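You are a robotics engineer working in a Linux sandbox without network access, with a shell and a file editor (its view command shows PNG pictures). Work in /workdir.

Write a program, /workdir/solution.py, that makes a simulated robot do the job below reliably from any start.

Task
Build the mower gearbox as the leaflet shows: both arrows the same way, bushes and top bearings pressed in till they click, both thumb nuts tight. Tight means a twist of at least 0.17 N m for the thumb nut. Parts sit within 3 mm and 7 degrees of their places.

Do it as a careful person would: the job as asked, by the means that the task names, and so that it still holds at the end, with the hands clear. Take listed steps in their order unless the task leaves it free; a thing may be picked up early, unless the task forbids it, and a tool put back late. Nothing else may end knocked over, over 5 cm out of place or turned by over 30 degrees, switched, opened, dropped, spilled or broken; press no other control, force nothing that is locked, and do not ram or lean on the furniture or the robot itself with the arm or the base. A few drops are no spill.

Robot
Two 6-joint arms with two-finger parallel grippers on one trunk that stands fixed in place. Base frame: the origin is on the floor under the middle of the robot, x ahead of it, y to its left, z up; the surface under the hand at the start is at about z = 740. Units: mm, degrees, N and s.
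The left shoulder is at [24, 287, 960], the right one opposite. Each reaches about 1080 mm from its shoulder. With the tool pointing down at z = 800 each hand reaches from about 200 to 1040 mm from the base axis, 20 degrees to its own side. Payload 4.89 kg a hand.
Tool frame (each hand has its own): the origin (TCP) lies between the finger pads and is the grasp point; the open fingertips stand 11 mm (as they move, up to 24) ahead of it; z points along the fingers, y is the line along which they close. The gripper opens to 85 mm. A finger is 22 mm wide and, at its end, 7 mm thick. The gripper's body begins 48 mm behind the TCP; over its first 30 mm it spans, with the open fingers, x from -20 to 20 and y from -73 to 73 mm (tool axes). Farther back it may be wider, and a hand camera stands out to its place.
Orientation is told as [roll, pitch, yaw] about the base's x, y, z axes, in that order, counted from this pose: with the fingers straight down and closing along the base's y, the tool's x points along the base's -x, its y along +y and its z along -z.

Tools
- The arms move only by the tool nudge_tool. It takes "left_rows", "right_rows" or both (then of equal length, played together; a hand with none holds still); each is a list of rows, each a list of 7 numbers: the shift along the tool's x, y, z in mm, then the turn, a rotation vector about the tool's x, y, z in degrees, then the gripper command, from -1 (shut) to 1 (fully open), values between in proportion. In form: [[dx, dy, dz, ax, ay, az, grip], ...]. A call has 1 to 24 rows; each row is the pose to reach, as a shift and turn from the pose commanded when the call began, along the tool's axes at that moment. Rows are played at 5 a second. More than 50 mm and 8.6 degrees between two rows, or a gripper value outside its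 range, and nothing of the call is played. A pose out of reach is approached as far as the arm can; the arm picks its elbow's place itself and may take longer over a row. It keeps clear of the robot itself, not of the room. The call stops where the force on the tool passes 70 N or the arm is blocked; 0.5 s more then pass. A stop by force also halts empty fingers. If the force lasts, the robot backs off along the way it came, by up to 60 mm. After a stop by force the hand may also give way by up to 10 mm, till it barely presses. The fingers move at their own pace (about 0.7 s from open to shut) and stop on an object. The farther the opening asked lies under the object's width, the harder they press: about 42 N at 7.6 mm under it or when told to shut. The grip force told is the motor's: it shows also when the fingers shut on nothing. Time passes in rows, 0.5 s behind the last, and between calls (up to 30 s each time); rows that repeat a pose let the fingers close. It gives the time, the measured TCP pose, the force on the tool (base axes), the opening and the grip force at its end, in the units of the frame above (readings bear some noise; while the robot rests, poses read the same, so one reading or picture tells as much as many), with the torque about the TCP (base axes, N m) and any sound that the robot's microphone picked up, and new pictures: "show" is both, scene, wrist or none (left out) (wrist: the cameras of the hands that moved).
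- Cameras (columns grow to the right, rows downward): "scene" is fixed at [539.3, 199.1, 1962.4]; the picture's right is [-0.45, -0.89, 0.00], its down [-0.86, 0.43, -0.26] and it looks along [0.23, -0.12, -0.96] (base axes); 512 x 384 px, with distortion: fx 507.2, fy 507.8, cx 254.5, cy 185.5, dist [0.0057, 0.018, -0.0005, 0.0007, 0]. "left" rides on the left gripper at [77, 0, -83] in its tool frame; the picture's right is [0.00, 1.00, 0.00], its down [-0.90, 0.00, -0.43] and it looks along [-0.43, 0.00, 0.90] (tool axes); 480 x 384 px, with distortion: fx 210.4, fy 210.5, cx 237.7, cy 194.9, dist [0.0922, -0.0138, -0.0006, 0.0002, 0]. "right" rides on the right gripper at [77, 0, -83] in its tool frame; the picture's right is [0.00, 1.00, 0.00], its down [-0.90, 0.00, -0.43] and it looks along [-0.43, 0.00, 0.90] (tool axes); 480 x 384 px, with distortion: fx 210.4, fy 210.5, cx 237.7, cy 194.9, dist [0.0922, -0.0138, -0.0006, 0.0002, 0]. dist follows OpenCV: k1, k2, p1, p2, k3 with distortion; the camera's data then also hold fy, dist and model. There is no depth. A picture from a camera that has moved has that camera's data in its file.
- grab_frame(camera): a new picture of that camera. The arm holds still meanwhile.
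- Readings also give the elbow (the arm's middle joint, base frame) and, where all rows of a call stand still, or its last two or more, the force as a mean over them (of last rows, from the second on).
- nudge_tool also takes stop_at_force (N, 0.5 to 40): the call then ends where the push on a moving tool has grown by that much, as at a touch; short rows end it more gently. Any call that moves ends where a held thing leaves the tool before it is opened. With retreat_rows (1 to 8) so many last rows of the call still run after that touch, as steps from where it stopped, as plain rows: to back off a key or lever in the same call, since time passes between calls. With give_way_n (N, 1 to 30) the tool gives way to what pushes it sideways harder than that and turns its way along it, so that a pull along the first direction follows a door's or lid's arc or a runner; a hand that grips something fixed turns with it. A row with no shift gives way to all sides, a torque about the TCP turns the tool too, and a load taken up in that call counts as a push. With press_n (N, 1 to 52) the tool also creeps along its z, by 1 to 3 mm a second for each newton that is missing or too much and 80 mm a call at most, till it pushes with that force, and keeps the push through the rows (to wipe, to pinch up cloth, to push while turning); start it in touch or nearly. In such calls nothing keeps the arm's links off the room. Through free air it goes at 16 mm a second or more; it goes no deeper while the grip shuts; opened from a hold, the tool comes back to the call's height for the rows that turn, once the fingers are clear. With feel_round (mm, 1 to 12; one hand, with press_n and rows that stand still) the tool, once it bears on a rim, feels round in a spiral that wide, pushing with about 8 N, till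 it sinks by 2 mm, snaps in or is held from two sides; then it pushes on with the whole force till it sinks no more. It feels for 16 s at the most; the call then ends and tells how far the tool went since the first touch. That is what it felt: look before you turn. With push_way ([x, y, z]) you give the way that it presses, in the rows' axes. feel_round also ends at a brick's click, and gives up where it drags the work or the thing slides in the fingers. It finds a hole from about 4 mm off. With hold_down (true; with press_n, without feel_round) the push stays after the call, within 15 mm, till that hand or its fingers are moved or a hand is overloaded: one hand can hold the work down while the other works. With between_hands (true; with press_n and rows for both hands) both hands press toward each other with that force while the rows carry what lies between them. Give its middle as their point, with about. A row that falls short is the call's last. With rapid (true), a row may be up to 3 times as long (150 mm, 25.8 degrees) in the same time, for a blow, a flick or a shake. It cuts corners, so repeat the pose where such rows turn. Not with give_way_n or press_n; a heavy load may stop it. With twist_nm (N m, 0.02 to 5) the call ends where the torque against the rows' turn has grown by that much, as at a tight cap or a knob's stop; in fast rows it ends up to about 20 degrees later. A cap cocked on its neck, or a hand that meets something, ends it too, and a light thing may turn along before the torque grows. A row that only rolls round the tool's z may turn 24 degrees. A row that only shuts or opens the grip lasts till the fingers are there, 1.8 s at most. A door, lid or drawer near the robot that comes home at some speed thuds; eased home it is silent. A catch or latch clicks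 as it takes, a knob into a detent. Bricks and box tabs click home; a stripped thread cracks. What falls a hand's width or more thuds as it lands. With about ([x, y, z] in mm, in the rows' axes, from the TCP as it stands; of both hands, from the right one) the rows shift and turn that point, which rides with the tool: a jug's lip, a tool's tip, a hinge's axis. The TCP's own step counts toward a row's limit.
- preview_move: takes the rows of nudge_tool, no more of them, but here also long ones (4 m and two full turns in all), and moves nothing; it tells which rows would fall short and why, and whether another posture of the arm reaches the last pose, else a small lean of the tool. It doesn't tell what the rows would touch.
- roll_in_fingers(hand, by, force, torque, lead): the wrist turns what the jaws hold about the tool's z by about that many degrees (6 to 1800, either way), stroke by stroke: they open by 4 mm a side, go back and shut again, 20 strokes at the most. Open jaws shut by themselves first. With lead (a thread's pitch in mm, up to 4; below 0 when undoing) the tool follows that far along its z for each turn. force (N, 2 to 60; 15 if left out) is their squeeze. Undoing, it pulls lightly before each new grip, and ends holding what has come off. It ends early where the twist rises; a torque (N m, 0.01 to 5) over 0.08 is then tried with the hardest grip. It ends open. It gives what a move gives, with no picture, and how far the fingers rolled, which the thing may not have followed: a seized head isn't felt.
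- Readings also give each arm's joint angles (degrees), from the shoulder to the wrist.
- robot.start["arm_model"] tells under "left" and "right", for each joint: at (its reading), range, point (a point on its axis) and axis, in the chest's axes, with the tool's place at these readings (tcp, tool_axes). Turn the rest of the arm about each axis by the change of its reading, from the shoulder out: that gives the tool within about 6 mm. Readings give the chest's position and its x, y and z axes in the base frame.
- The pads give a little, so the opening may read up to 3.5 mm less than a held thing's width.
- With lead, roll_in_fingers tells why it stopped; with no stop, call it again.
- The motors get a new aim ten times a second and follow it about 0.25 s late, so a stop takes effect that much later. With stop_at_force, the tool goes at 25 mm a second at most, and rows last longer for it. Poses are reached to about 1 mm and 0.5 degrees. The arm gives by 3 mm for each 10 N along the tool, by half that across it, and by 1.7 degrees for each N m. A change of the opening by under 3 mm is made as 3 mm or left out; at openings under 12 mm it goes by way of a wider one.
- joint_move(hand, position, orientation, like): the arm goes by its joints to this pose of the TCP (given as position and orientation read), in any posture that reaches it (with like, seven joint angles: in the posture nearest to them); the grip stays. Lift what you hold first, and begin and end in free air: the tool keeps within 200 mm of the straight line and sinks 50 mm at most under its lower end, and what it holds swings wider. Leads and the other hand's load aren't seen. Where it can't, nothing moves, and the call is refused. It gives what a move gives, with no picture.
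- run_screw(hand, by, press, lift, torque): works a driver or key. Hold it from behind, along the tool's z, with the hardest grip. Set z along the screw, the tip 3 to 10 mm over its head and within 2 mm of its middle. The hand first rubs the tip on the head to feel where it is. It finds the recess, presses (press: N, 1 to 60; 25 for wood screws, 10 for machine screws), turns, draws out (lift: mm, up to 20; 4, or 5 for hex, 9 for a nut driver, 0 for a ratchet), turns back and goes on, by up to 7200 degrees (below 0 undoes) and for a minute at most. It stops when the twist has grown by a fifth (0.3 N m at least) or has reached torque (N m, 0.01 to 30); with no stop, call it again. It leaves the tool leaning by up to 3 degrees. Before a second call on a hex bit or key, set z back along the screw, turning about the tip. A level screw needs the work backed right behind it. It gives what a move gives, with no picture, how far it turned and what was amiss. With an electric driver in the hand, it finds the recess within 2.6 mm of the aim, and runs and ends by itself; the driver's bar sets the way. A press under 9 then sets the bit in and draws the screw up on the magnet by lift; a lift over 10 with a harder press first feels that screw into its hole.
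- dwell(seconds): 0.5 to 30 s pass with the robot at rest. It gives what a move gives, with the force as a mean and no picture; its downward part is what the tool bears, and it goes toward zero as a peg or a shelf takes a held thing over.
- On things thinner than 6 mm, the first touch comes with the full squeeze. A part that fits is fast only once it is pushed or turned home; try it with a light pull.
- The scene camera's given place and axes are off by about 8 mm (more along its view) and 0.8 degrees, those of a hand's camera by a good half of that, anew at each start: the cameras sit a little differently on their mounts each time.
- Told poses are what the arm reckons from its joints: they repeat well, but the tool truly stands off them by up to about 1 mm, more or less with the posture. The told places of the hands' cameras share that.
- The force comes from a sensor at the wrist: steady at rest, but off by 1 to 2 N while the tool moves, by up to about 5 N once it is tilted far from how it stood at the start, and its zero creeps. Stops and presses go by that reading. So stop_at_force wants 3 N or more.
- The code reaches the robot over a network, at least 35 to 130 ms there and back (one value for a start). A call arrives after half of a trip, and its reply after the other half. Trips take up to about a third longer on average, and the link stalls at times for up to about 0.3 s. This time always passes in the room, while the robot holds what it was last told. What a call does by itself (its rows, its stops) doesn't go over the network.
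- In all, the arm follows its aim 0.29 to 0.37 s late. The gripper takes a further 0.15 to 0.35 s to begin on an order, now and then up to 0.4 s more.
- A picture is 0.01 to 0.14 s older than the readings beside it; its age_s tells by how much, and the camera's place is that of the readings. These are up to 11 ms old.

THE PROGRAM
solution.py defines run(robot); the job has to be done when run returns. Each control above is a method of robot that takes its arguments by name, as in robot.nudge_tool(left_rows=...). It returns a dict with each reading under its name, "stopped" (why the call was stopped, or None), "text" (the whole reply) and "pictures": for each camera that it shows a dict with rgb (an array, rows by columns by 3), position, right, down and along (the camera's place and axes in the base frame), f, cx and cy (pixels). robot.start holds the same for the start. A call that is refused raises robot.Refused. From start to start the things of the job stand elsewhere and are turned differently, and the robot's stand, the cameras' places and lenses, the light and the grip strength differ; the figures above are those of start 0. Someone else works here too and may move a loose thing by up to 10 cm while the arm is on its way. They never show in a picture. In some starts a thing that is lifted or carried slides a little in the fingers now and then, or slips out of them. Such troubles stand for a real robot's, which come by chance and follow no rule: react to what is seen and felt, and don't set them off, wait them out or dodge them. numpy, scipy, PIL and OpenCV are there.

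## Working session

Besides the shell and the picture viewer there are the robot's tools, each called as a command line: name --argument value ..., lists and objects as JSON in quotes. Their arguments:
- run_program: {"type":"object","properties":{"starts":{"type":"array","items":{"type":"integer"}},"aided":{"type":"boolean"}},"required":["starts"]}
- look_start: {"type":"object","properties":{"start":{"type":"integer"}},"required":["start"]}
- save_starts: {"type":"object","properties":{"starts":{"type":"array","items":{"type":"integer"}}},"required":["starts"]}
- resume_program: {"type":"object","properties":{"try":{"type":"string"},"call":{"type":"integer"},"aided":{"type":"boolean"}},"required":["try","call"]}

Start 0 reads:
clock: 0.0
left_position: [539.5, 151.3, 1051.7]
left_orientation: [0.0, 0.0, 0.0]
left_wrist_force: [0.0, 0.0, 0.0]
left_moment: [0.0, 0.0, 0.0]
left_grip_width: 85.2
left_grasp_force: 0.0
left_joint angles: [15.1, 6.9, 0.0, 96.1, 103.0, 90.0, 15.2]
left_elbow: [108.0, 400.1, 1382.0]
right_position: [634.3, -295.9, 1034.1]
right_orientation: [0.0, 0.0, 0.0]
right_wrist_force: [0.0, 0.0, 0.0]
right_moment: [0.0, 0.0, 0.0]
right_grip_width: 85.2
right_grasp_force: 0.1
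right_joint angles: [-1.0, 12.6, 0.0, 92.0, 104.6, 90.0, -1.0]
right_elbow: [153.0, -415.1, 1375.1]
chest position: [-0.0, -0.1, 960.0]
chest axes: [[1.0, -0.0002, 0.0], [0.0002, 1.0, 0.0], [0.0, 0.0, 1.0]]
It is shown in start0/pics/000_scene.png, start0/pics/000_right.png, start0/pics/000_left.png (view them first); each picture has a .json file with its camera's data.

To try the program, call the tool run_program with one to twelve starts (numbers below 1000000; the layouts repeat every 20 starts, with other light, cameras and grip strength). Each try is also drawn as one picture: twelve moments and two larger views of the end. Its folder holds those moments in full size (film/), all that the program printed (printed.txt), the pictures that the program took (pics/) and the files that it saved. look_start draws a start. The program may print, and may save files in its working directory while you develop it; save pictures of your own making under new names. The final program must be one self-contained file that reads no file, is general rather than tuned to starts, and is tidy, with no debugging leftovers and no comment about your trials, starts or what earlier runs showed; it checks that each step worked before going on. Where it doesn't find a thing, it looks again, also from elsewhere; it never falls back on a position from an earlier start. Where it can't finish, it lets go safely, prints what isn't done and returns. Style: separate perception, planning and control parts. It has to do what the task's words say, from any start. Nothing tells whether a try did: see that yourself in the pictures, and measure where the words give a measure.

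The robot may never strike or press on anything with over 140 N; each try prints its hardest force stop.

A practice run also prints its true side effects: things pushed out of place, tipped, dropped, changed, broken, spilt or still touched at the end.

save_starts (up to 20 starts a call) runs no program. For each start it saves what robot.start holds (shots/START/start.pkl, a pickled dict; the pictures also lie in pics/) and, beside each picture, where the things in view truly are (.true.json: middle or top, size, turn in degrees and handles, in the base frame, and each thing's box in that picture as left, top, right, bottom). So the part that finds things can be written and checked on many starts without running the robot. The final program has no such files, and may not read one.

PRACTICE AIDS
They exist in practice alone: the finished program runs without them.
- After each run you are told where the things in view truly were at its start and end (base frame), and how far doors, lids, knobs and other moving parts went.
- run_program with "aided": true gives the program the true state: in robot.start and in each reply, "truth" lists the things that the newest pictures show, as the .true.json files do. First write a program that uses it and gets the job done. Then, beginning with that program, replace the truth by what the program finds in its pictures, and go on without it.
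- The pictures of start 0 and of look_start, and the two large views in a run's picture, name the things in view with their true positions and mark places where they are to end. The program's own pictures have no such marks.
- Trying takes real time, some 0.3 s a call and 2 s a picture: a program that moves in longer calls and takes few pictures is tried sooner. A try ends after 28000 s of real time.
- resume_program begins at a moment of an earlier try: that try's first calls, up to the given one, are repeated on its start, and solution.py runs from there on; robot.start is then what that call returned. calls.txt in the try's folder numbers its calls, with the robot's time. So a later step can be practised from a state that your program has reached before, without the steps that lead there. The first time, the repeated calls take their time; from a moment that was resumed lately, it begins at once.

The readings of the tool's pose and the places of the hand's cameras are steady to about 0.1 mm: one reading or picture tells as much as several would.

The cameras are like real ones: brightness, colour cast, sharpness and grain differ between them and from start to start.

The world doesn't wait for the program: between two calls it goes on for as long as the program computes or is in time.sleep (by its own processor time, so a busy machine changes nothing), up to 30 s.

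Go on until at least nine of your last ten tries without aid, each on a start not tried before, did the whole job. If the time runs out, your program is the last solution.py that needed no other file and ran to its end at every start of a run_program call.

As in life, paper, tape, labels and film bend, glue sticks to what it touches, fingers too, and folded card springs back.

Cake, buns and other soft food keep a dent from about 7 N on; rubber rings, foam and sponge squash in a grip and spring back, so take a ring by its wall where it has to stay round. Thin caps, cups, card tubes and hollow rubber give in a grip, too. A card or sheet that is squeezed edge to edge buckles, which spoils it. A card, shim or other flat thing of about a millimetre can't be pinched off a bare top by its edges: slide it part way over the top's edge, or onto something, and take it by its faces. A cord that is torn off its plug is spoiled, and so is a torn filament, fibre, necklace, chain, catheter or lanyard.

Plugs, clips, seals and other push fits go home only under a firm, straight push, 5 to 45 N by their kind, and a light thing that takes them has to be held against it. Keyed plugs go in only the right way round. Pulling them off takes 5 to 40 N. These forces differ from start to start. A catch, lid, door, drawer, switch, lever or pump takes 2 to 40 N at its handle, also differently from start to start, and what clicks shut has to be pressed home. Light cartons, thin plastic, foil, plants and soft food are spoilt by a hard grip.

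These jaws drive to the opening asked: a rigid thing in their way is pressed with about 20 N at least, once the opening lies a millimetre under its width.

```bash
cd /workdir; ls -laR . | head -50; cat start0/pics/*.json; nproc; free -g; python3 -c "import cv2, scipy, numpy; print(cv2.__version__, scipy.__version__, numpy.__version__)"; pip list 2>/dev/null | head -100
```

```text
.:
total 16
drwxr-xr-x  4 agent agent 4096 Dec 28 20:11 .
drwxr-xr-x 22 root  root  4096 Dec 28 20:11 ..
drwxr-xr-x  2 agent agent 4096 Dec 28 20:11 pics
drwxr-xr-x  3 agent agent 4096 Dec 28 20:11 start0

./pics:
total 8
drwxr-xr-x 2 agent agent 4096 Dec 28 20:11 .
drwxr-xr-x 4 agent agent 4096 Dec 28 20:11 ..

./start0:
total 12
drwxr-xr-x 3 agent agent 4096 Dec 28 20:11 .
drwxr-xr-x 4 agent agent 4096 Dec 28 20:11 ..
drwxr-xr-x 2 agent agent 4096 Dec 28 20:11 pics

./start0/pics:
total 820
drwxr-xr-x 2 agent agent   4096 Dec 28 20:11 .
drwxr-xr-x 3 agent agent   4096 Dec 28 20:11 ..
-rw-r--r-- 1 agent agent    269 Jan  1  1970 000_left.json
-rw-r--r-- 1 agent agent 241880 Jan  1  1970 000_left.png
-rw-r--r-- 1 agent agent    274 Jan  1  1970 000_right.json
-rw-r--r-- 1 agent agent 239677 Jan  1  1970 000_right.png
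-rw-r--r-- 1 agent agent    273 Jan  1  1970 000_scene.json
-rw-r--r-- 1 agent agent 327980 Jan  1  1970 000_scene.png
{"position": [462.8, 150.6, 1134.0], "right": [0.0001, 1.0, -0.0011], "down": [0.903, 0.0004, 0.4298], "along": [0.4298, -0.001, -0.903], "f": 210.4, "cx": 237.7, "cy": 194.9, "fy": 210.5, "dist": [0.0922, -0.0138, -0.0006, 0.0002, 0], "model": "radial", "age_s": 0.03}{"position": [557.3, -295.9, 1117.5], "right": [0.0005, 1.0, -0.0014], "down": [0.9027, 0.0002, 0.4304], "along": [0.4304, -0.0014, -0.9027], "f": 210.4, "cx": 237.7, "cy": 194.9, "fy": 210.5, "dist": [0.0922, -0.0138, -0.0006, 0.0002, 0], "model": "radial", "age_s": 0.053}{"position": [539.3, 199.1, 1962.4], "right": [-0.4496, -0.8932, 0.0], "down": [-0.8619, 0.4338, -0.2625], "along": [0.2345, -0.118, -0.9649], "f": 507.2, "cx": 254.5, "cy": 185.5, "fy": 507.8, "dist": [0.0057, 0.018, -0.0005, 0.0007, 0], "model": "radial", "age_s": 0.049}2
               total        used        free      shared  buff/cache   available
Mem:               3           0           3           0           0           3
Swap:              0           0           0
4.12.0 1.16.1 2.3.5
```

View /workdir/start0/pics/000_scene.png

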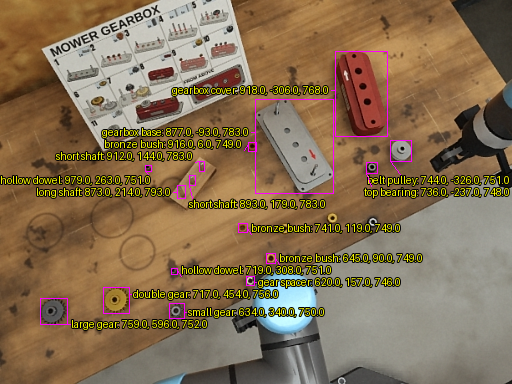

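View /workdir/start0/pics/000_right.png

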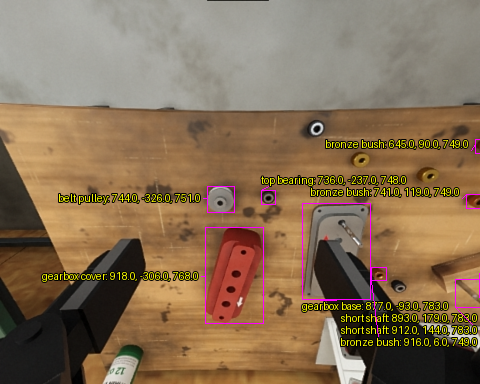

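View /workdir/start0/pics/000_left.png

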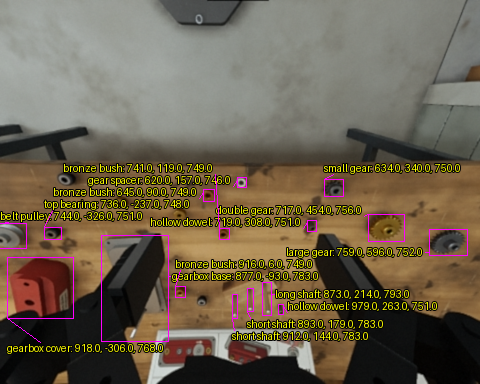

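save_starts --starts '[0,1,2,3,4,5,6,7,8,9,10,11,12,13,14,15,16,17,18,19]'

```text
shots/0: start.pkl, pics/000_scene.true.json, pics/000_right.true.json, pics/000_left.true.json
shots/1: start.pkl, pics/000_scene.true.json, pics/000_right.true.json, pics/000_left.true.json
shots/2: start.pkl, pics/000_scene.true.json, pics/000_right.true.json, pics/000_left.true.json
shots/3: start.pkl, pics/000_scene.true.json, pics/000_right.true.json, pics/000_left.true.json
shots/4: start.pkl, pics/000_scene.true.json, pics/000_right.true.json, pics/000_left.true.json
shots/5: start.pkl, pics/000_scene.true.json, pics/000_right.true.json, pics/000_left.true.json
shots/6: start.pkl, pics/000_scene.true.json, pics/000_right.true.json, pics/000_left.true.json
shots/7: start.pkl, pics/000_scene.true.json, pics/000_right.true.json, pics/000_left.true.json
shots/8: start.pkl, pics/000_scene.true.json, pics/000_right.true.json, pics/000_left.true.json
shots/9: start.pkl, pics/000_scene.true.json, pics/000_right.true.json, pics/000_left.true.json
shots/10: start.pkl, pics/000_scene.true.json, pics/000_right.true.json, pics/000_left.true.json
shots/11: start.pkl, pics/000_scene.true.json, pics/000_right.true.json, pics/000_left.true.json
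shots/12: start.pkl, pics/000_scene.true.json, pics/000_right.true.json, pics/000_left.true.json
shots/13: start.pkl, pics/000_scene.true.json, pics/000_right.true.json, pics/000_left.true.json
shots/14: start.pkl, pics/000_scene.true.json, pics/000_right.true.json, pics/000_left.true.json
shots/15: start.pkl, pics/000_scene.true.json, pics/000_right.true.json, pics/000_left.true.json
shots/16: start.pkl, pics/000_scene.true.json, pics/000_right.true.json, pics/000_left.true.json
shots/17: start.pkl, pics/000_scene.true.json, pics/000_right.true.json, pics/000_left.true.json
shots/18: start.pkl, pics/000_scene.true.json, pics/000_right.true.json, pics/000_left.true.json
shots/19: start.pkl, pics/000_scene.true.json, pics/000_right.true.json, pics/000_left.true.json
```

```bash
cd /workdir; ls -la shots/0 shots/0/pics; cat shots/0/pics/000_scene.true.json; python3 -c "
import pickle
d=pickle.load(open('shots/0/start.pkl','rb'))
for k,v in d.items():
    if k=='pictures':
        for c,p in v.items():
            print(c,{kk:(vv if kk!='rgb' else vv.shape) for kk,vv in p.items()})
    else: print(k,repr(v))
"
```

```text
shots/0:
total 1676
drwxr-xr-x  3 agent agent    4096 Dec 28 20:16 .
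drwxr-xr-x 22 agent agent    4096 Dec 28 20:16 ..
drwxr-xr-x  2 agent agent    4096 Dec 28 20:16 pics
-rw-r--r--  1 agent agent 1700700 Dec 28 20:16 start.pkl

shots/0/pics:
total 796
drwxr-xr-x 2 agent agent   4096 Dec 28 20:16 .
drwxr-xr-x 3 agent agent   4096 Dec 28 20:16 ..
-rw-r--r-- 1 agent agent    269 Jan  1  1970 000_left.json
-rw-r--r-- 1 agent agent 225308 Jan  1  1970 000_left.png
-rw-r--r-- 1 agent agent   2747 Jan  1  1970 000_left.true.json
-rw-r--r-- 1 agent agent    274 Jan  1  1970 000_right.json
-rw-r--r-- 1 agent agent 236950 Jan  1  1970 000_right.png
-rw-r--r-- 1 agent agent   2550 Jan  1  1970 000_right.true.json
-rw-r--r-- 1 agent agent    273 Jan  1  1970 000_scene.json
-rw-r--r-- 1 agent agent 311531 Jan  1  1970 000_scene.png
-rw-r--r-- 1 agent agent   2749 Jan  1  1970 000_scene.true.json
{"time_s": 0.0, "things": [{"name": "gearbox base", "centre": [877.0, -93.0, 783.0], "size": [244.0, 100.0, 87.0], "yaw": 3.0, "tilt": 0, "foot_top_z": [740.0, 827.0], "box": [255, 99, 333, 193]}, {"name": "long shaft", "centre": [873.0, 214.0, 793.0], "size": [10.0, 10.0, 94.0], "yaw": -61.0, "tilt": 0, "foot_top_z": [746.0, 840.0], "box": [177, 185, 185, 198]}, {"name": "short shaft", "centre": [893.0, 179.0, 783.0], "size": [10.0, 10.0, 74.0], "yaw": -61.0, "tilt": 0, "foot_top_z": [746.0, 820.0], "box": [189, 175, 195, 185]}, {"name": "short shaft", "centre": [912.0, 144.0, 783.0], "size": [10.0, 10.0, 74.0], "yaw": -61.0, "tilt": 0, "foot_top_z": [746.0, 820.0], "box": [199, 161, 204, 171]}, {"name": "gear spacer", "centre": [620.0, 157.0, 746.0], "size": [18.0, 17.0, 12.0], "yaw": -111.0, "tilt": 0, "foot_top_z": [740.0, 752.0], "box": [246, 276, 254, 285]}, {"name": "large gear", "centre": [759.0, 596.0, 752.0], "size": [59.0, 60.0, 23.0], "yaw": -103.0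, "tilt": 0, "foot_top_z": [740.0, 763.0], "box": [40, 298, 67, 324]}, {"name": "double gear", "centre": [717.0, 454.0, 756.0], "size": [60.0, 59.0, 32.0], "yaw": 126.0, "tilt": 0, "foot_top_z": [740.0, 772.0], "box": [103, 287, 129, 313]}, {"name": "small gear", "centre": [634.0, 340.0, 750.0], "size": [34.0, 34.0, 20.0], "yaw": 124.0, "tilt": 0, "foot_top_z": [740.0, 760.0], "box": [169, 303, 184, 318]}, {"name": "gearbox cover", "centre": [918.0, -306.0, 768.0], "size": [212.0, 80.0, 56.0], "yaw": 166.0, "tilt": 0, "foot_top_z": [740.0, 796.0], "box": [335, 51, 387, 136]}, {"name": "hollow dowel", "centre": [719.0, 308.0, 751.0], "size": [12.0, 12.0, 22.0], "yaw": -96.0, "tilt": 0, "foot_top_z": [740.0, 762.0], "box": [171, 268, 177, 274]}, {"name": "hollow dowel", "centre": [979.0, 263.0, 751.0], "size": [12.0, 12.0, 22.0], "yaw": -133.0, "tilt": 0, "foot_top_z": [740.0, 762.0], "box": [145, 165, 151, 171]}, {"name": "belt pulley", "centre": [744.0, -326.0, 751.0], "size": [50.0, 50.0, 23.0], "yaw": -168.0, "tilt": 0, "foot_top_z": [740.0, 763.0], "box": [390, 140, 411, 161]}, {"name": "bronze bush", "centre": [916.0, 6.0, 749.0], "size": [22.0, 21.0, 18.0], "yaw": -116.0, "tilt": 0, "foot_top_z": [740.0, 758.0], "box": [248, 142, 256, 151]}, {"name": "bronze bush", "centre": [645.0, 90.0, 749.0], "size": [22.0, 21.0, 18.0], "yaw": 92.0, "tilt": 0, "foot_top_z": [740.0, 758.0], "box": [266, 253, 275, 263]}, {"name": "bronze bush", "centre": [741.0, 119.0, 749.0], "size": [22.0, 21.0, 18.0], "yaw": 80.0, "tilt": 0, "foot_top_z": [740.0, 758.0], "box": [238, 223, 247, 232]}, {"name": "top bearing", "centre": [736.0, -237.0, 748.0], "size": [25.0, 24.0, 16.0], "yaw": 147.0, "tilt": 0, "foot_top_z": [740.0, 756.0], "box": [366, 162, 377, 173]}]}stopped None
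text 'clock: 0.0\nleft_position: [539.5, 151.3, 1051.7]\nleft_orientation: [0.0, 0.0, 0.0]\nleft_wrist_force: [0.0, 0.0, 0.0]\nleft_moment: [0.0, 0.0, 0.0]\nleft_grip_width: 85.2\nleft_grasp_force: 0.0\nleft_joint angles: [15.1, 6.9, 0.0, 96.1, 103.0, 90.0, 15.2]\nleft_elbow: [108.0, 400.1, 1382.0]\nright_position: [634.3, -295.9, 1034.1]\nright_orientation: [0.0, 0.0, 0.0]\nright_wrist_force: [0.0, 0.0, 0.0]\nright_moment: [0.0, 0.0, 0.0]\nright_grip_width: 85.2\nright_grasp_force: 0.1\nright_joint angles: [-1.0, 12.6, 0.0, 92.0, 104.6, 90.0, -1.0]\nright_elbow: [153.0, -415.1, 1375.1]\nchest position: [-0.0, -0.1, 960.0]\nchest axes: [[1.0, -0.0002, 0.0], [0.0002, 1.0, 0.0], [0.0, 0.0, 1.0]]'
clock 0.0
left_position [539.5, 151.3, 1051.7]
left_orientation [0.0, 0.0, 0.0]
left_wrist_force [0.0, 0.0, 0.0]
left_moment [0.0, 0.0, 0.0]
left_grip_width 85.2
left_grasp_force 0.0
left_joint angles [15.1, 6.9, 0.0, 96.1, 103.0, 90.0, 15.2]
left_elbow [108.0, 400.1, 1382.0]
right_position [634.3, -295.9, 1034.1]
right_orientation [0.0, 0.0, 0.0]
right_wrist_force [0.0, 0.0, 0.0]
right_moment [0.0, 0.0, 0.0]
right_grip_width 85.2
right_grasp_force 0.1
right_joint angles [-1.0, 12.6, 0.0, 92.0, 104.6, 90.0, -1.0]
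right_elbow [153.0, -415.1, 1375.1]
chest position [-0.0, -0.1, 960.0]
chest axes [[1.0, -0.0002, 0.0], [0.0002, 1.0, 0.0], [0.0, 0.0, 1.0]]
scene {'position': array([ 539.3,  199.1, 1962.4]), 'right': array([-0.4496, -0.8932,  0.    ]), 'down': array([-0.8619,  0.4338, -0.2625]), 'along': array([ 0.2345, -0.118 , -0.9649]), 'f': 507.2, 'cx': 254.5, 'cy': 185.5, 'fy': 507.8, 'dist': array([ 0.0057,  0.018 , -0.0005,  0.0007,  0.    ]), 'model': 'radial', 'age_s': 0.049, 'rgb': (384, 512, 3)}
right {'position': array([ 557.3, -295.9, 1117.5]), 'right': array([ 5.0e-04,  1.0e+00, -1.4e-03]), 'down': array([9.027e-01, 2.000e-04, 4.304e-01]), 'along': array([ 0.4304, -0.0014, -0.9027]), 'f': 210.4, 'cx': 237.7, 'cy': 194.9, 'fy': 210.5, 'dist': array([ 0.0922, -0.0138, -0.0006,  0.0002,  0.    ]), 'model': 'radial', 'age_s': 0.053, 'rgb': (384, 480, 3)}
left {'position': array([ 462.8,  150.6, 1134. ]), 'right': array([ 1.0e-04,  1.0e+00, -1.1e-03]), 'down': array([9.030e-01, 4.000e-04, 4.298e-01]), 'along': array([ 0.4298, -0.001 , -0.903 ]), 'f': 210.4, 'cx': 237.7, 'cy': 194.9, 'fy': 210.5, 'dist': array([ 0.0922, -0.0138, -0.0006,  0.0002,  0.    ]), 'model': 'radial', 'age_s': 0.03, 'rgb': (384, 480, 3)}
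arm_model {'left': {'at': [15.13, 6.94, 0.0, 96.08, 103.01, 89.98, 15.16], 'range': [[-170.0, 170.0], [-95.0, 112.0], [0.0, 0.0], [2.0, 164.0], [-66.0, 273.0], [-170.0, 170.0], [-175.0, 175.0]], 'point': [[60.0, 420.0, 0.0], [24.0, 286.8, 0.0], [24.0, 286.8, 0.0], [107.7, 399.8, 421.9], [476.4, 300.1, 333.6], [443.2, 177.5, 333.6], [539.8, 151.4, 233.6]], 'axis': [[0.0, 0.0, -1.0], [0.2611, 0.9653, 0.0], [0.0, 0.0, 0.0], [0.2611, 0.9653, 0.0], [-0.2611, -0.9653, 0.0], [0.9653, -0.2611, -0.0001], [0.0002, 0.0003, 1.0]], 'slides': [False, False, False, False, False, False, False], 'tcp': [539.7, 151.4, 91.5], 'tool_axes': [[-1.0, -0.0004, 0.0002], [-0.0004, 1.0, -0.0003], [-0.0002, -0.0003, -1.0]]}, 'right': {'at': [-0.97, 12.62, 0.0, 91.95, 104.59, 90.02, -0.95], 'range': [[-170.0, 170.0], [-95.0, 112.0], [0.0, 0.0], [2.0, 164.0], [-66.0, 273.0], [-170.0, 170.0], [-175.0, 175.0]], 'point': [[60.0, -420.0, 0.0], [62.3, -282.0, 0.0], [62.3, -282.0, 0.0], [153.0, -414.6, 414.7], [532.3, -421.0, 316.1], [534.5, -294.0, 316.1], [634.5, -295.8, 216.1]], 'axis': [[0.0, 0.0, 1.0], [0.017, 0.9999, 0.0], [0.0, 0.0, 0.0], [0.017, 0.9999, 0.0], [-0.017, -0.9999, 0.0], [-0.9999, 0.017, -0.0002], [0.0002, -0.0003, -1.0]], 'slides': [False, False, False, False, False, False, False], 'tcp': [634.5, -295.8, 74.0], 'tool_axes': [[-1.0, 0.0003, -0.0002], [0.0003, 1.0, -0.0003], [0.0002, -0.0003, -1.0]]}}
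```

```bash
cd /workdir; mkdir -p tmp; python3 -c "
import cv2
im=cv2.imread('shots/0/pics/000_scene.png')
cv2.imwrite('tmp/a.png',cv2.resize(im,None,fx=3,fy=3,interpolation=cv2.INTER_CUBIC))
cv2.imwrite('tmp/b.png',cv2.resize(im[0:170,30:270],None,fx=6,fy=6,interpolation=cv2.INTER_CUBIC))
"
python3 - <<'E'
import json
for s in range(20):
    d={}
    for c in ['scene','left','right']:
        for t in json.load(open(f'/workdir/shots/{s}/pics/000_{c}.true.json'))['things']:
            d[(t['name'],tuple(t['centre']))]=t
    print(s,len(d),sorted(set(k[0] for k in d))) if s<3 else print(s,len(d))
E
```

```text
0 16 ['belt pulley', 'bronze bush', 'double gear', 'gear spacer', 'gearbox base', 'gearbox cover', 'hollow dowel', 'large gear', 'long shaft', 'short shaft', 'small gear', 'top bearing']
1 16 ['belt pulley', 'bronze bush', 'double gear', 'gear spacer', 'gearbox base', 'gearbox cover', 'hollow dowel', 'large gear', 'long shaft', 'short shaft', 'small gear', 'top bearing']
2 16 ['belt pulley', 'bronze bush', 'double gear', 'gear spacer', 'gearbox base', 'gearbox cover', 'hollow dowel', 'large gear', 'long shaft', 'short shaft', 'small gear', 'top bearing']
3 16
4 16
5 16
6 16
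7 16
8 16
9 16
10 16
11 16
12 16
13 16
14 16
15 16
16 16
17 16
18 16
19 16
```

View /workdir/tmp/a.png

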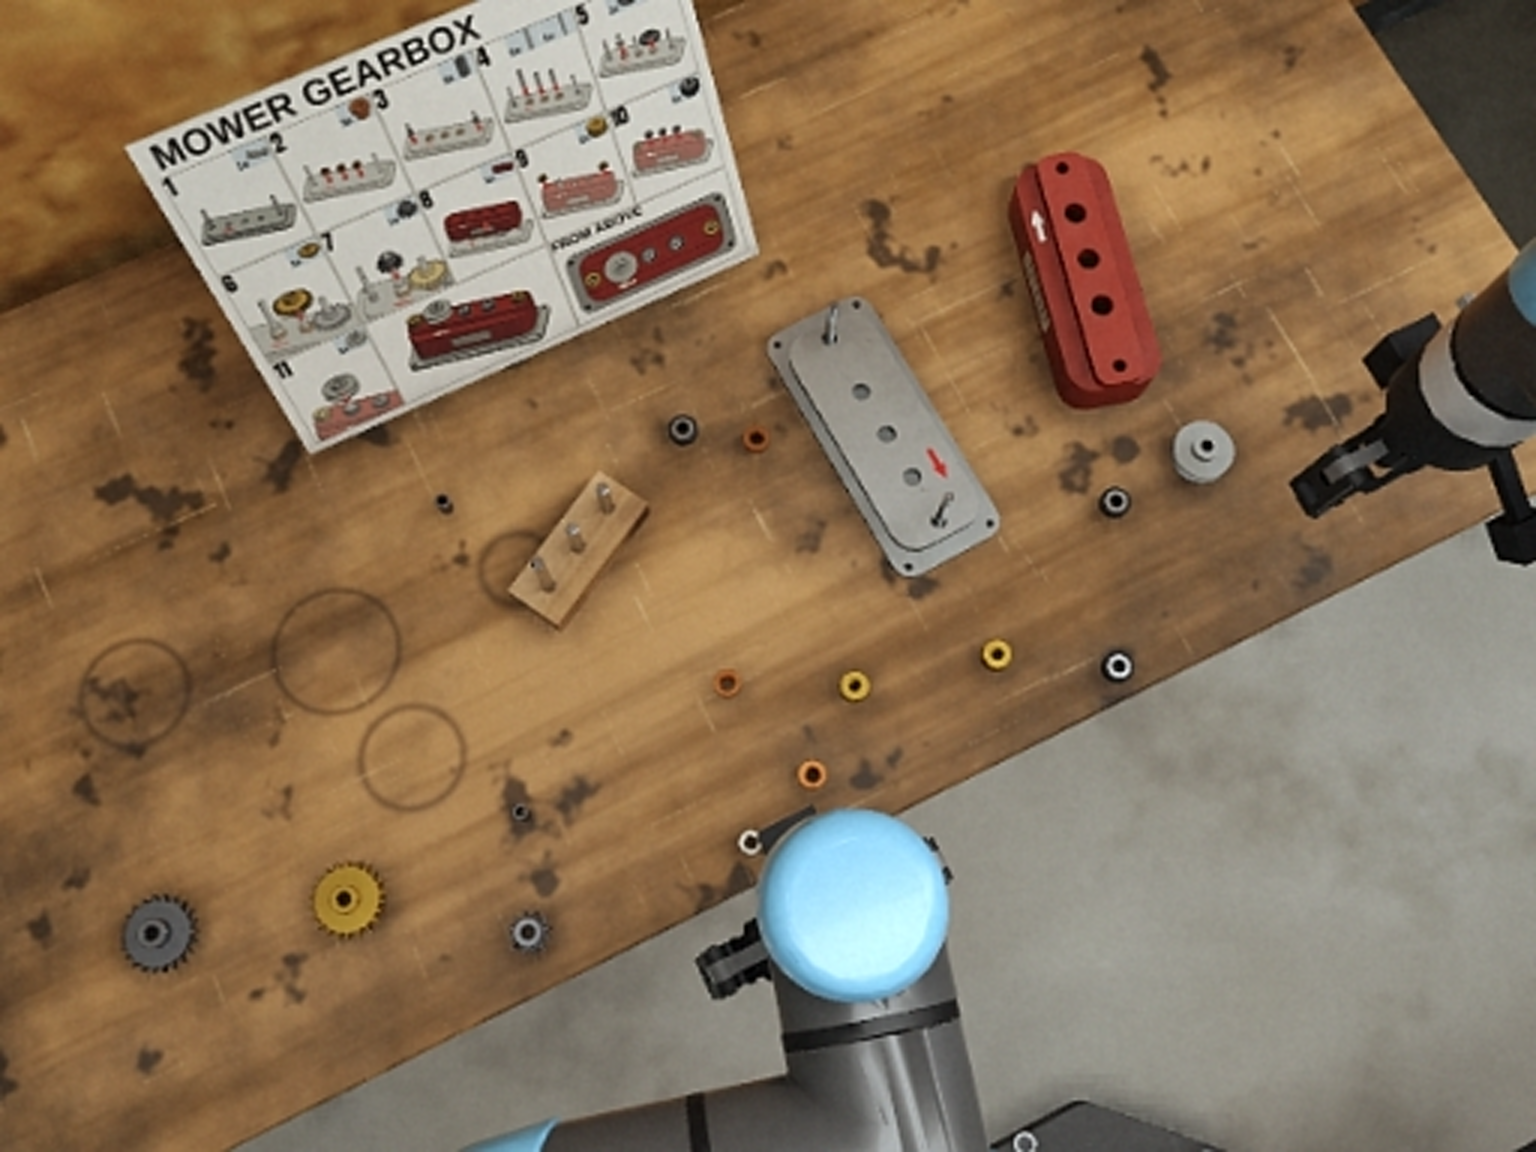

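View /workdir/tmp/b.png

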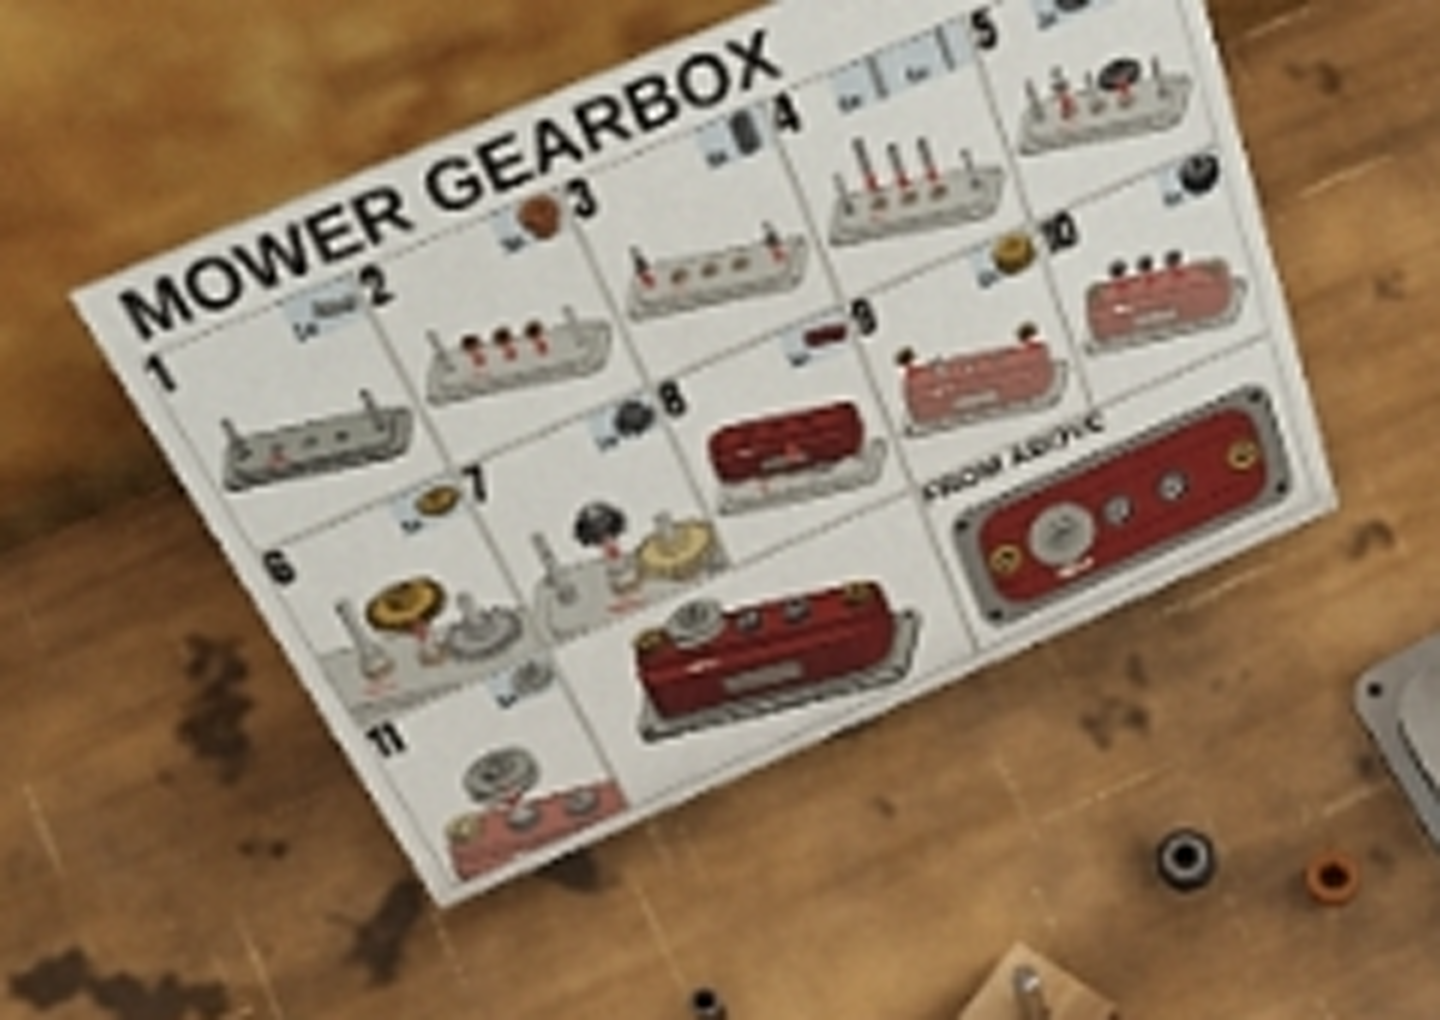

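```bash
cd /workdir; python3 -c "
import cv2,numpy as np
for k in range(0,20,9):
    ims=[cv2.imread(f'shots/{s}/pics/000_scene.png') if s<20 else np.zeros((384,512,3),np.uint8) for s in range(k,k+9)]
    for i,im in enumerate(ims): cv2.putText(im,str(k+i),(5,25),0,0.9,(0,255,0),2)
    cv2.imwrite(f'tmp/m{k}.png',np.vstack([np.hstack(ims[i*3:i*3+3]) for i in range(3)]))
"
python3 - <<'E'
import json,pickle
import numpy as np
allp={}
for s in range(20):
    d={}
    for c in ['scene','left','right']:
        for t in json.load(open(f'/workdir/shots/{s}/pics/000_{c}.true.json'))['things']:
            d[(t['name'],tuple(t['centre']))]=t
    st=pickle.load(open(f'/workdir/shots/{s}/start.pkl','rb'))
    b=[t for t in d.values() if t['name']=='gearbox base'][0]
    c=[t for t in d.values() if t['name']=='gearbox cover'][0]
    l=[t for t in d.values() if t['name']=='long shaft'][0]
    print(s,'base',b['centre'],b['yaw'],b['foot_top_z'],b['size'],'cover',c['centre'][:2],c['yaw'],'long',l['centre'][:2],'cam',st['scene']['position'],st['left_position'],st['right_position'])
    for t in d.values(): allp.setdefault(t['name'],[]).append(t['centre']+t['size']+[t['tilt']])
for k,v in allp.items():
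    v=np.array(v); print(k,v.min(0),v.max(0))
E
```

```text
Traceback (most recent call last):
  File "<stdin>", line 13, in <module>
KeyError: 'scene'
```

View /workdir/tmp/m0.png

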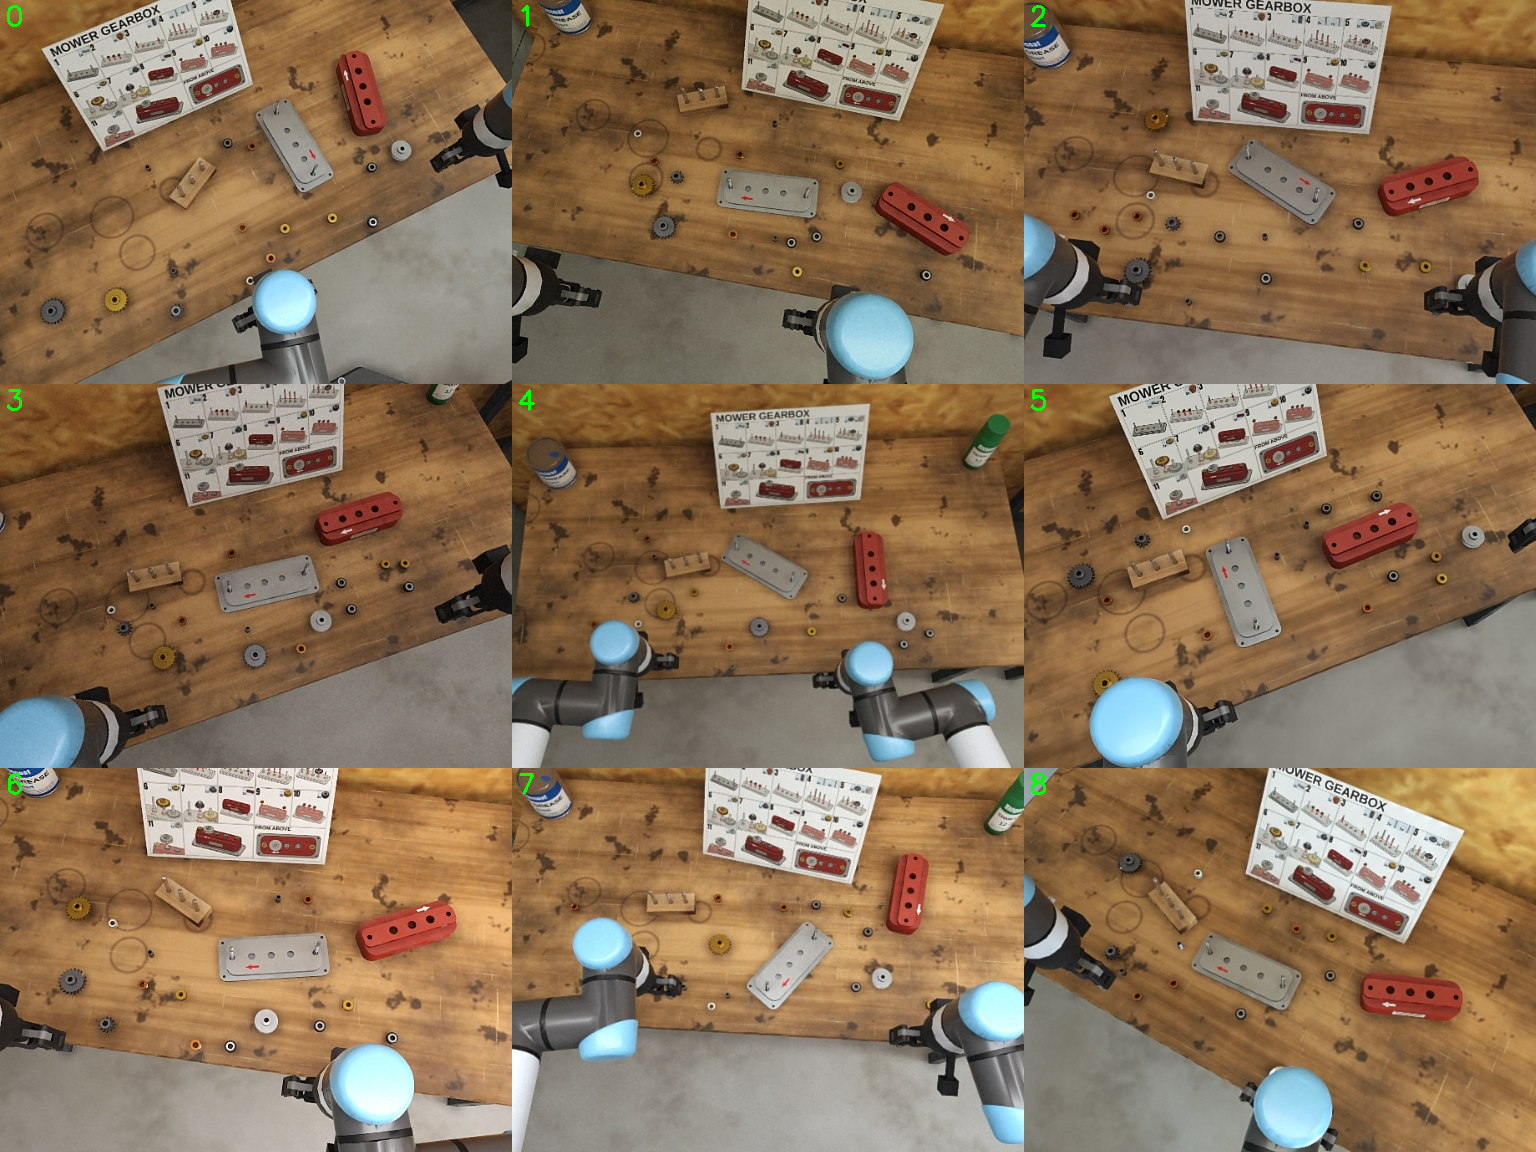

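View /workdir/tmp/m9.png

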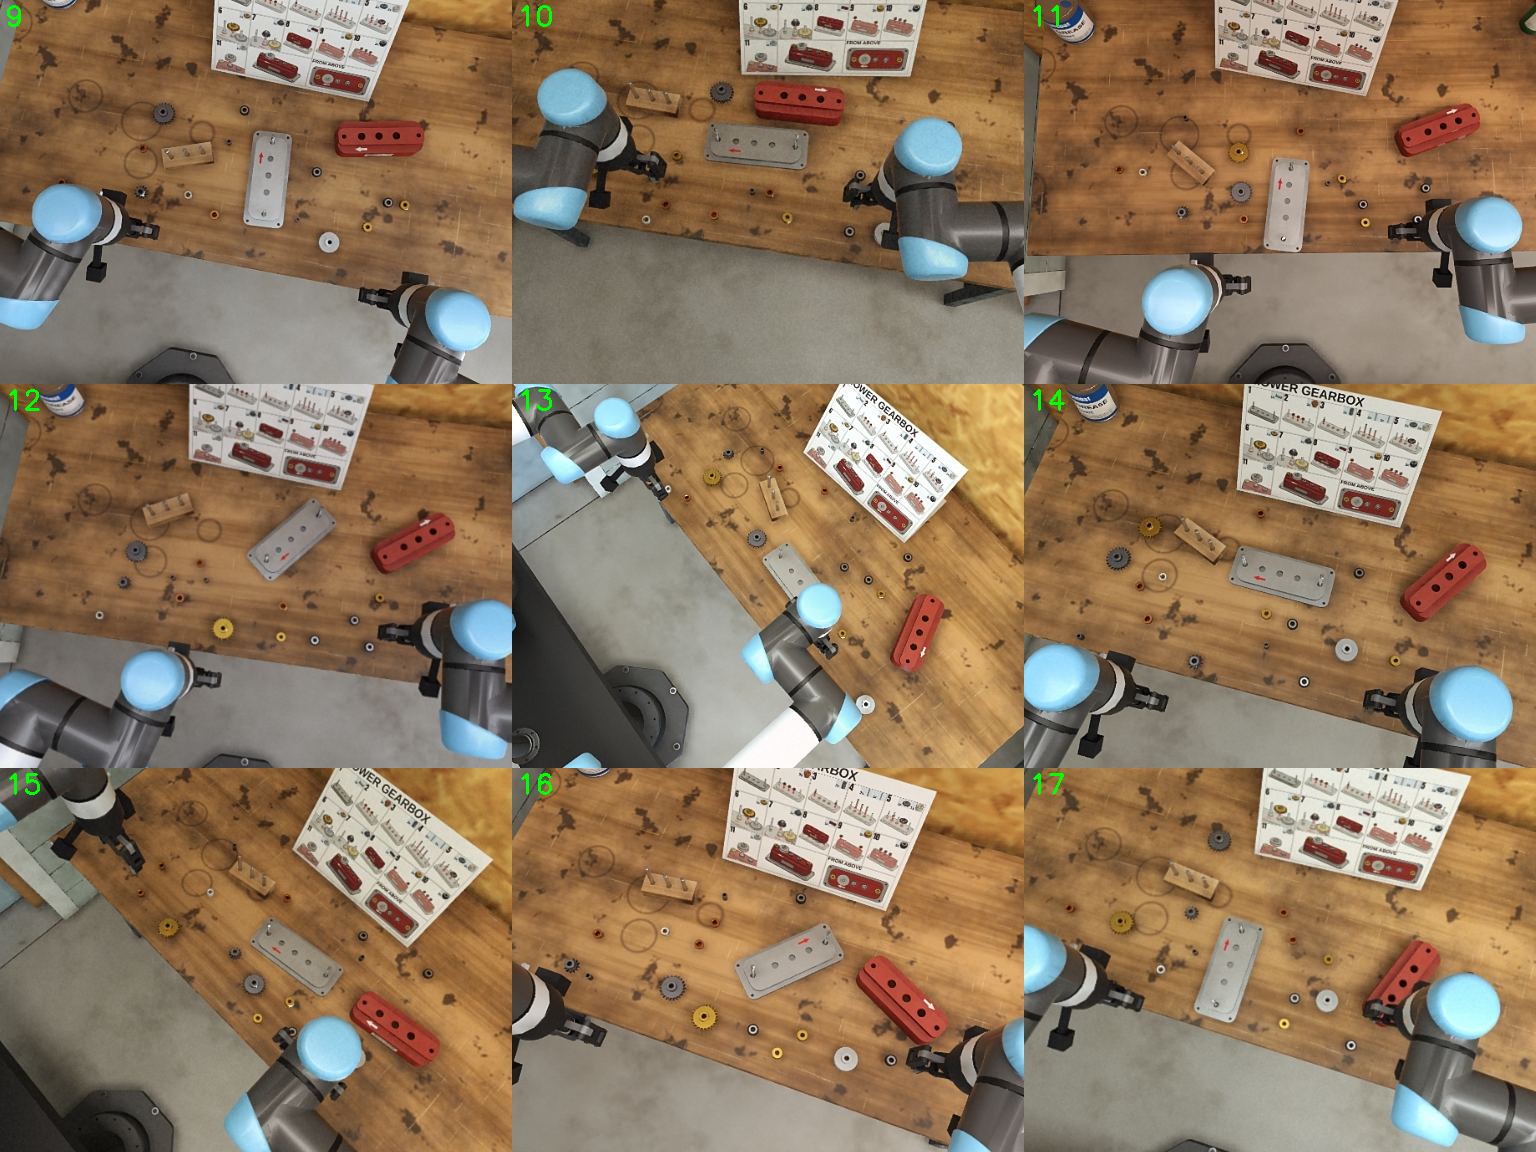

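```bash
cd /workdir; python3 - <<'E'
import json,pickle
import numpy as np
np.set_printoptions(suppress=True,linewidth=200)
allp={}
for s in range(20):
    d={}
    for c in ['scene','left','right']:
        for t in json.load(open(f'/workdir/shots/{s}/pics/000_{c}.true.json'))['things']:
            d[(t['name'],tuple(t['centre']))]=t
    st=pickle.load(open(f'/workdir/shots/{s}/start.pkl','rb'))
    b=[t for t in d.values() if t['name']=='gearbox base'][0]
    c=[t for t in d.values() if t['name']=='gearbox cover'][0]
    l=[t for t in d.values() if t['name']=='long shaft'][0]
    print(s,'base',b['centre'],b['yaw'],b['foot_top_z'],'cover',c['centre'][:2],c['yaw'],'long',l['centre'][:2],'cam',st['pictures']['scene']['position'],st['pictures']['scene']['f'],st['pictures']['left']['f'],st['left_position'],st['right_position'],st['chest position'])
    for t in d.values(): allp.setdefault(t['name'],[]).append(t['centre']+t['size']+[t['tilt']])
for k,v in allp.items():
    v=np.array(v); print(k,len(v),v.min(0),v.max(0))
E
```

```text
0 base [877.0, -93.0, 783.0] 3.0 [740.0, 827.0] cover [918.0, -306.0] 166.0 long [873.0, 214.0] cam [ 539.3  199.1 1962.4] 507.2 210.4 [539.5, 151.3, 1051.7] [634.3, -295.9, 1034.1] [-0.0, -0.1, 960.0]
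1 base [816.0, -38.0, 783.0] -87.0 [740.0, 827.0] cover [812.0, -407.0] 66.0 long [1012.0, 208.0] cam [ 520.5  -91.5 1805.4] 446.0 210.4 [506.5, 239.4, 1068.3] [528.8, -185.2, 1089.3] [-0.2, 0.0, 960.1]
2 base [932.0, -42.0, 783.0] 62.0 [740.0, 827.0] cover [949.0, -367.0] -67.0 long [930.0, 230.0] cam [ 475.1  -84.5 1817.8] 507.2 210.4 [590.4, 195.3, 1037.9] [634.1, -358.0, 1034.7] [0.1, -0.1, 959.9]
3 base [844.0, -40.0, 783.0] -95.0 [740.0, 827.0] cover [927.0, -311.0] -90.0 long [941.0, 252.0] cam [ 558.5  101.  1746. ] 433.6 210.4 [608.1, 282.9, 1067.7] [611.2, -277.4, 1102.7] [-0.1, 0.0, 959.9]
4 base [898.0, -29.0, 783.0] -123.0 [740.0, 827.0] cover [867.0, -327.0] -1.0 long [895.0, 229.0] cam [ 392.7    1.  2177.6] 528.6 210.4 [577.9, 239.3, 1016.2] [527.0, -189.9, 1011.9] [0.1, 0.1, 960.0]
5 base [814.0, -8.0, 783.0] 179.0 [740.0, 827.0] cover [828.0, -316.0] 92.0 long [920.0, 190.0] cam [ 470.3   50.6 1844. ] 523.9 210.4 [539.5, 152.0, 1084.9] [632.7, -491.0, 1034.4] [0.0, 0.0, 960.0]
6 base [838.0, -52.0, 783.0] -79.0 [740.0, 827.0] cover [933.0, -335.0] 115.0 long [955.0, 204.0] cam [ 491.8  -59.7 1847.3] 523.4 210.4 [553.5, 291.7, 1097.6] [537.2, -160.4, 1060.0] [0.2, -0.1, 960.1]
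7 base [770.0, 81.0, 783.0] -38.0 [740.0, 827.0] cover [979.0, -221.0] -10.0 long [914.0, 445.0] cam [ 396.7  132.3 1912.8] 479.6 210.4 [614.5, 371.5, 1006.9] [539.1, -153.9, 1052.3] [0.1, 0.1, 960.0]
8 base [822.0, 45.0, 783.0] -87.0 [740.0, 827.0] cover [940.0, -306.0] -68.0 long [886.0, 313.0] cam [ 519.7 -195.  1852.4] 506.7 210.4 [608.2, 202.6, 1085.9] [569.4, -190.7, 1053.7] [0.1, -0.0, 960.1]
9 base [819.0, -157.0, 783.0] -176.0 [740.0, 827.0] cover [967.0, -412.0] -78.0 long [824.0, 90.0] cam [ 617.6 -144.8 1894. ] 467.2 210.4 [627.5, 93.4, 1036.8] [588.2, -428.1, 1009.1] [-0.1, -0.0, 959.9]
10 base [832.0, 83.0, 783.0] -87.0 [740.0, 827.0] cover [948.0, -2.0] 92.0 long [902.0, 388.0] cam [ 377.   -27.5 1878. ] 515.5 210.4 [633.5, 270.7, 1026.2] [643.4, -179.2, 1013.4] [0.1, -0.0, 960.1]
11 base [718.0, 4.0, 783.0] 173.0 [740.0, 827.0] cover [909.0, -395.0] 110.0 long [852.0, 286.0] cam [ 583.5   29.  1897.8] 441.2 210.4 [539.2, 153.1, 1093.4] [627.1, -247.6, 1030.2] [0.0, 0.1, 960.0]
12 base [912.0, -39.0, 783.0] -41.0 [740.0, 827.0] cover [940.0, -348.0] 126.0 long [921.0, 330.0] cam [ 588.2   11.8 1955.2] 475.0 210.4 [541.8, 143.4, 1052.3] [663.7, -265.5, 1079.9] [-0.2, -0.0, 959.9]
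13 base [760.0, -94.0, 783.0] 88.0 [740.0, 827.0] cover [922.0, -415.0] 26.0 long [874.0, 190.0] cam [ 460.2 -350.6 2220.5] 528.6 210.4 [568.9, 258.8, 1077.7] [639.5, -256.8, 1074.4] [-0.1, 0.1, 960.0]
14 base [870.0, 33.0, 783.0] -91.0 [740.0, 827.0] cover [942.0, -335.0] 144.0 long [919.0, 283.0] cam [ 523.8  -53.2 1867.7] 487.3 210.4 [520.3, 208.3, 1007.3] [602.6, -237.1, 1052.7] [0.1, 0.0, 959.9]
15 base [839.0, -74.0, 783.0] -83.0 [740.0, 827.0] cover [864.0, -372.0] -83.0 long [905.0, 203.0] cam [ 500.6 -245.4 1812.6] 432.6 210.4 [639.8, 241.1, 1105.9] [613.1, -275.0, 1008.2] [-0.0, 0.1, 959.9]
16 base [857.0, -84.0, 783.0] 135.0 [740.0, 827.0] cover [846.0, -346.0] 61.0 long [927.0, 283.0] cam [ 500.2 -140.8 1804. ] 491.2 210.4 [532.9, 174.0, 1099.2] [660.0, -388.9, 1047.7] [-0.1, -0.0, 960.0]
17 base [741.0, 47.0, 783.0] 180.0 [740.0, 827.0] cover [823.0, -345.0] -22.0 long [918.0, 241.0] cam [ 558.4 -118.  1891.5] 492.3 210.4 [584.7, 177.7, 1082.3] [689.0, -305.6, 1047.0] [-0.0, 0.1, 960.1]
18 base [830.0, 50.0, 783.0] -90.0 [740.0, 827.0] cover [942.0, -216.0] 134.0 long [896.0, 365.0] cam [ 587.9   83.1 1869.1] 472.8 210.4 [663.3, 385.8, 1098.8] [577.5, -187.9, 1063.0] [-0.1, -0.1, 960.2]
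19 base [862.0, -3.0, 783.0] 172.0 [740.0, 827.0] cover [998.0, -250.0] -20.0 long [817.0, 271.0] cam [ 526.3  184.  1986.2] 496.8 210.4 [387.1, 616.0, 1028.2] [510.3, -231.4, 1046.8] [-0.1, 0.0, 959.8]
gearbox base 20 [ 718. -157.  783.  244.  100.   87.    0.] [932.  83. 783. 244. 100.  87.   0.]
long shaft 20 [817.  90. 793.  10.  10.  94.   0.] [1012.  445.  793.   10.   10.   94.    0.]
short shaft 40 [800.  15. 783.  10.  10.  74.   0.] [1042.  405.  783.   10.   10.   74.    0.]
gear spacer 20 [612.  33. 746.  18.  17.  12.   0.] [995. 419. 746.  18.  17.  12.   0.]
large gear 20 [662. -51. 752.  59.  60.  23.   0.] [1041.  596.  752.   59.   60.   23.    0.]
double gear 20 [636.  49. 756.  60.  59.  32.   0.] [1046.  528.  756.   60.   59.   32.    0.]
small gear 20 [624.  43. 750.  34.  34.  20.   0.] [1040.  564.  750.   34.   34.   20.    0.]
gearbox cover 20 [ 812. -415.  768.  212.   80.   56.    0.] [998.  -2. 768. 212.  80.  56.   0.]
hollow dowel 39 [ 610. -247.  751.   12.   12.   22.    0.] [1007.  540.  751.   12.   12.   22.    0.]
belt pulley 20 [ 647. -539.  751.   50.   50.   23.    0.] [852. -54. 751.  50.  50.  23.   0.]
bronze bush 60 [ 621. -245.  749.   22.   21.   18.    0.] [1012.  662.  749.   22.   21.   18.    0.]
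top bearing 21 [ 654. -401.  748.   25.   24.   16.    0.] [1013.   74.  748.   25.   24.   16.    0.]
```

look_start --start 4

```text
clock: 0.0
left_position: [577.9, 239.3, 1016.2]
left_orientation: [0.0, 0.1, 0.0]
left_wrist_force: [0.0, 0.0, 0.0]
left_moment: [0.0, 0.0, 0.0]
left_grip_width: 85.1
left_grasp_force: 0.1
left_joint angles: [5.1, 8.1, 0.0, 100.1, 108.1, 89.9, 5.1]
left_elbow: [119.1, 407.9, 1380.9]
right_position: [527.0, -189.9, 1011.9]
right_orientation: [0.0, 0.0, 0.0]
right_wrist_force: [0.0, 0.0, 0.0]
right_moment: [0.0, 0.0, 0.0]
right_grip_width: 85.1
right_grasp_force: 0.1
right_joint angles: [11.3, 4.5, 0.0, 104.8, 109.3, 90.0, 11.3]
right_elbow: [90.9, -407.0, 1384.0]
chest position: [0.1, 0.1, 960.0]
chest axes: [[1.0, -0.0002, 0.0], [0.0002, 1.0, 0.0], [0.0, 0.0, 1.0]]
pictures: runs/002_start4/pics/000_scene.png, runs/002_start4/pics/000_right.png, runs/002_start4/pics/000_left.png
```

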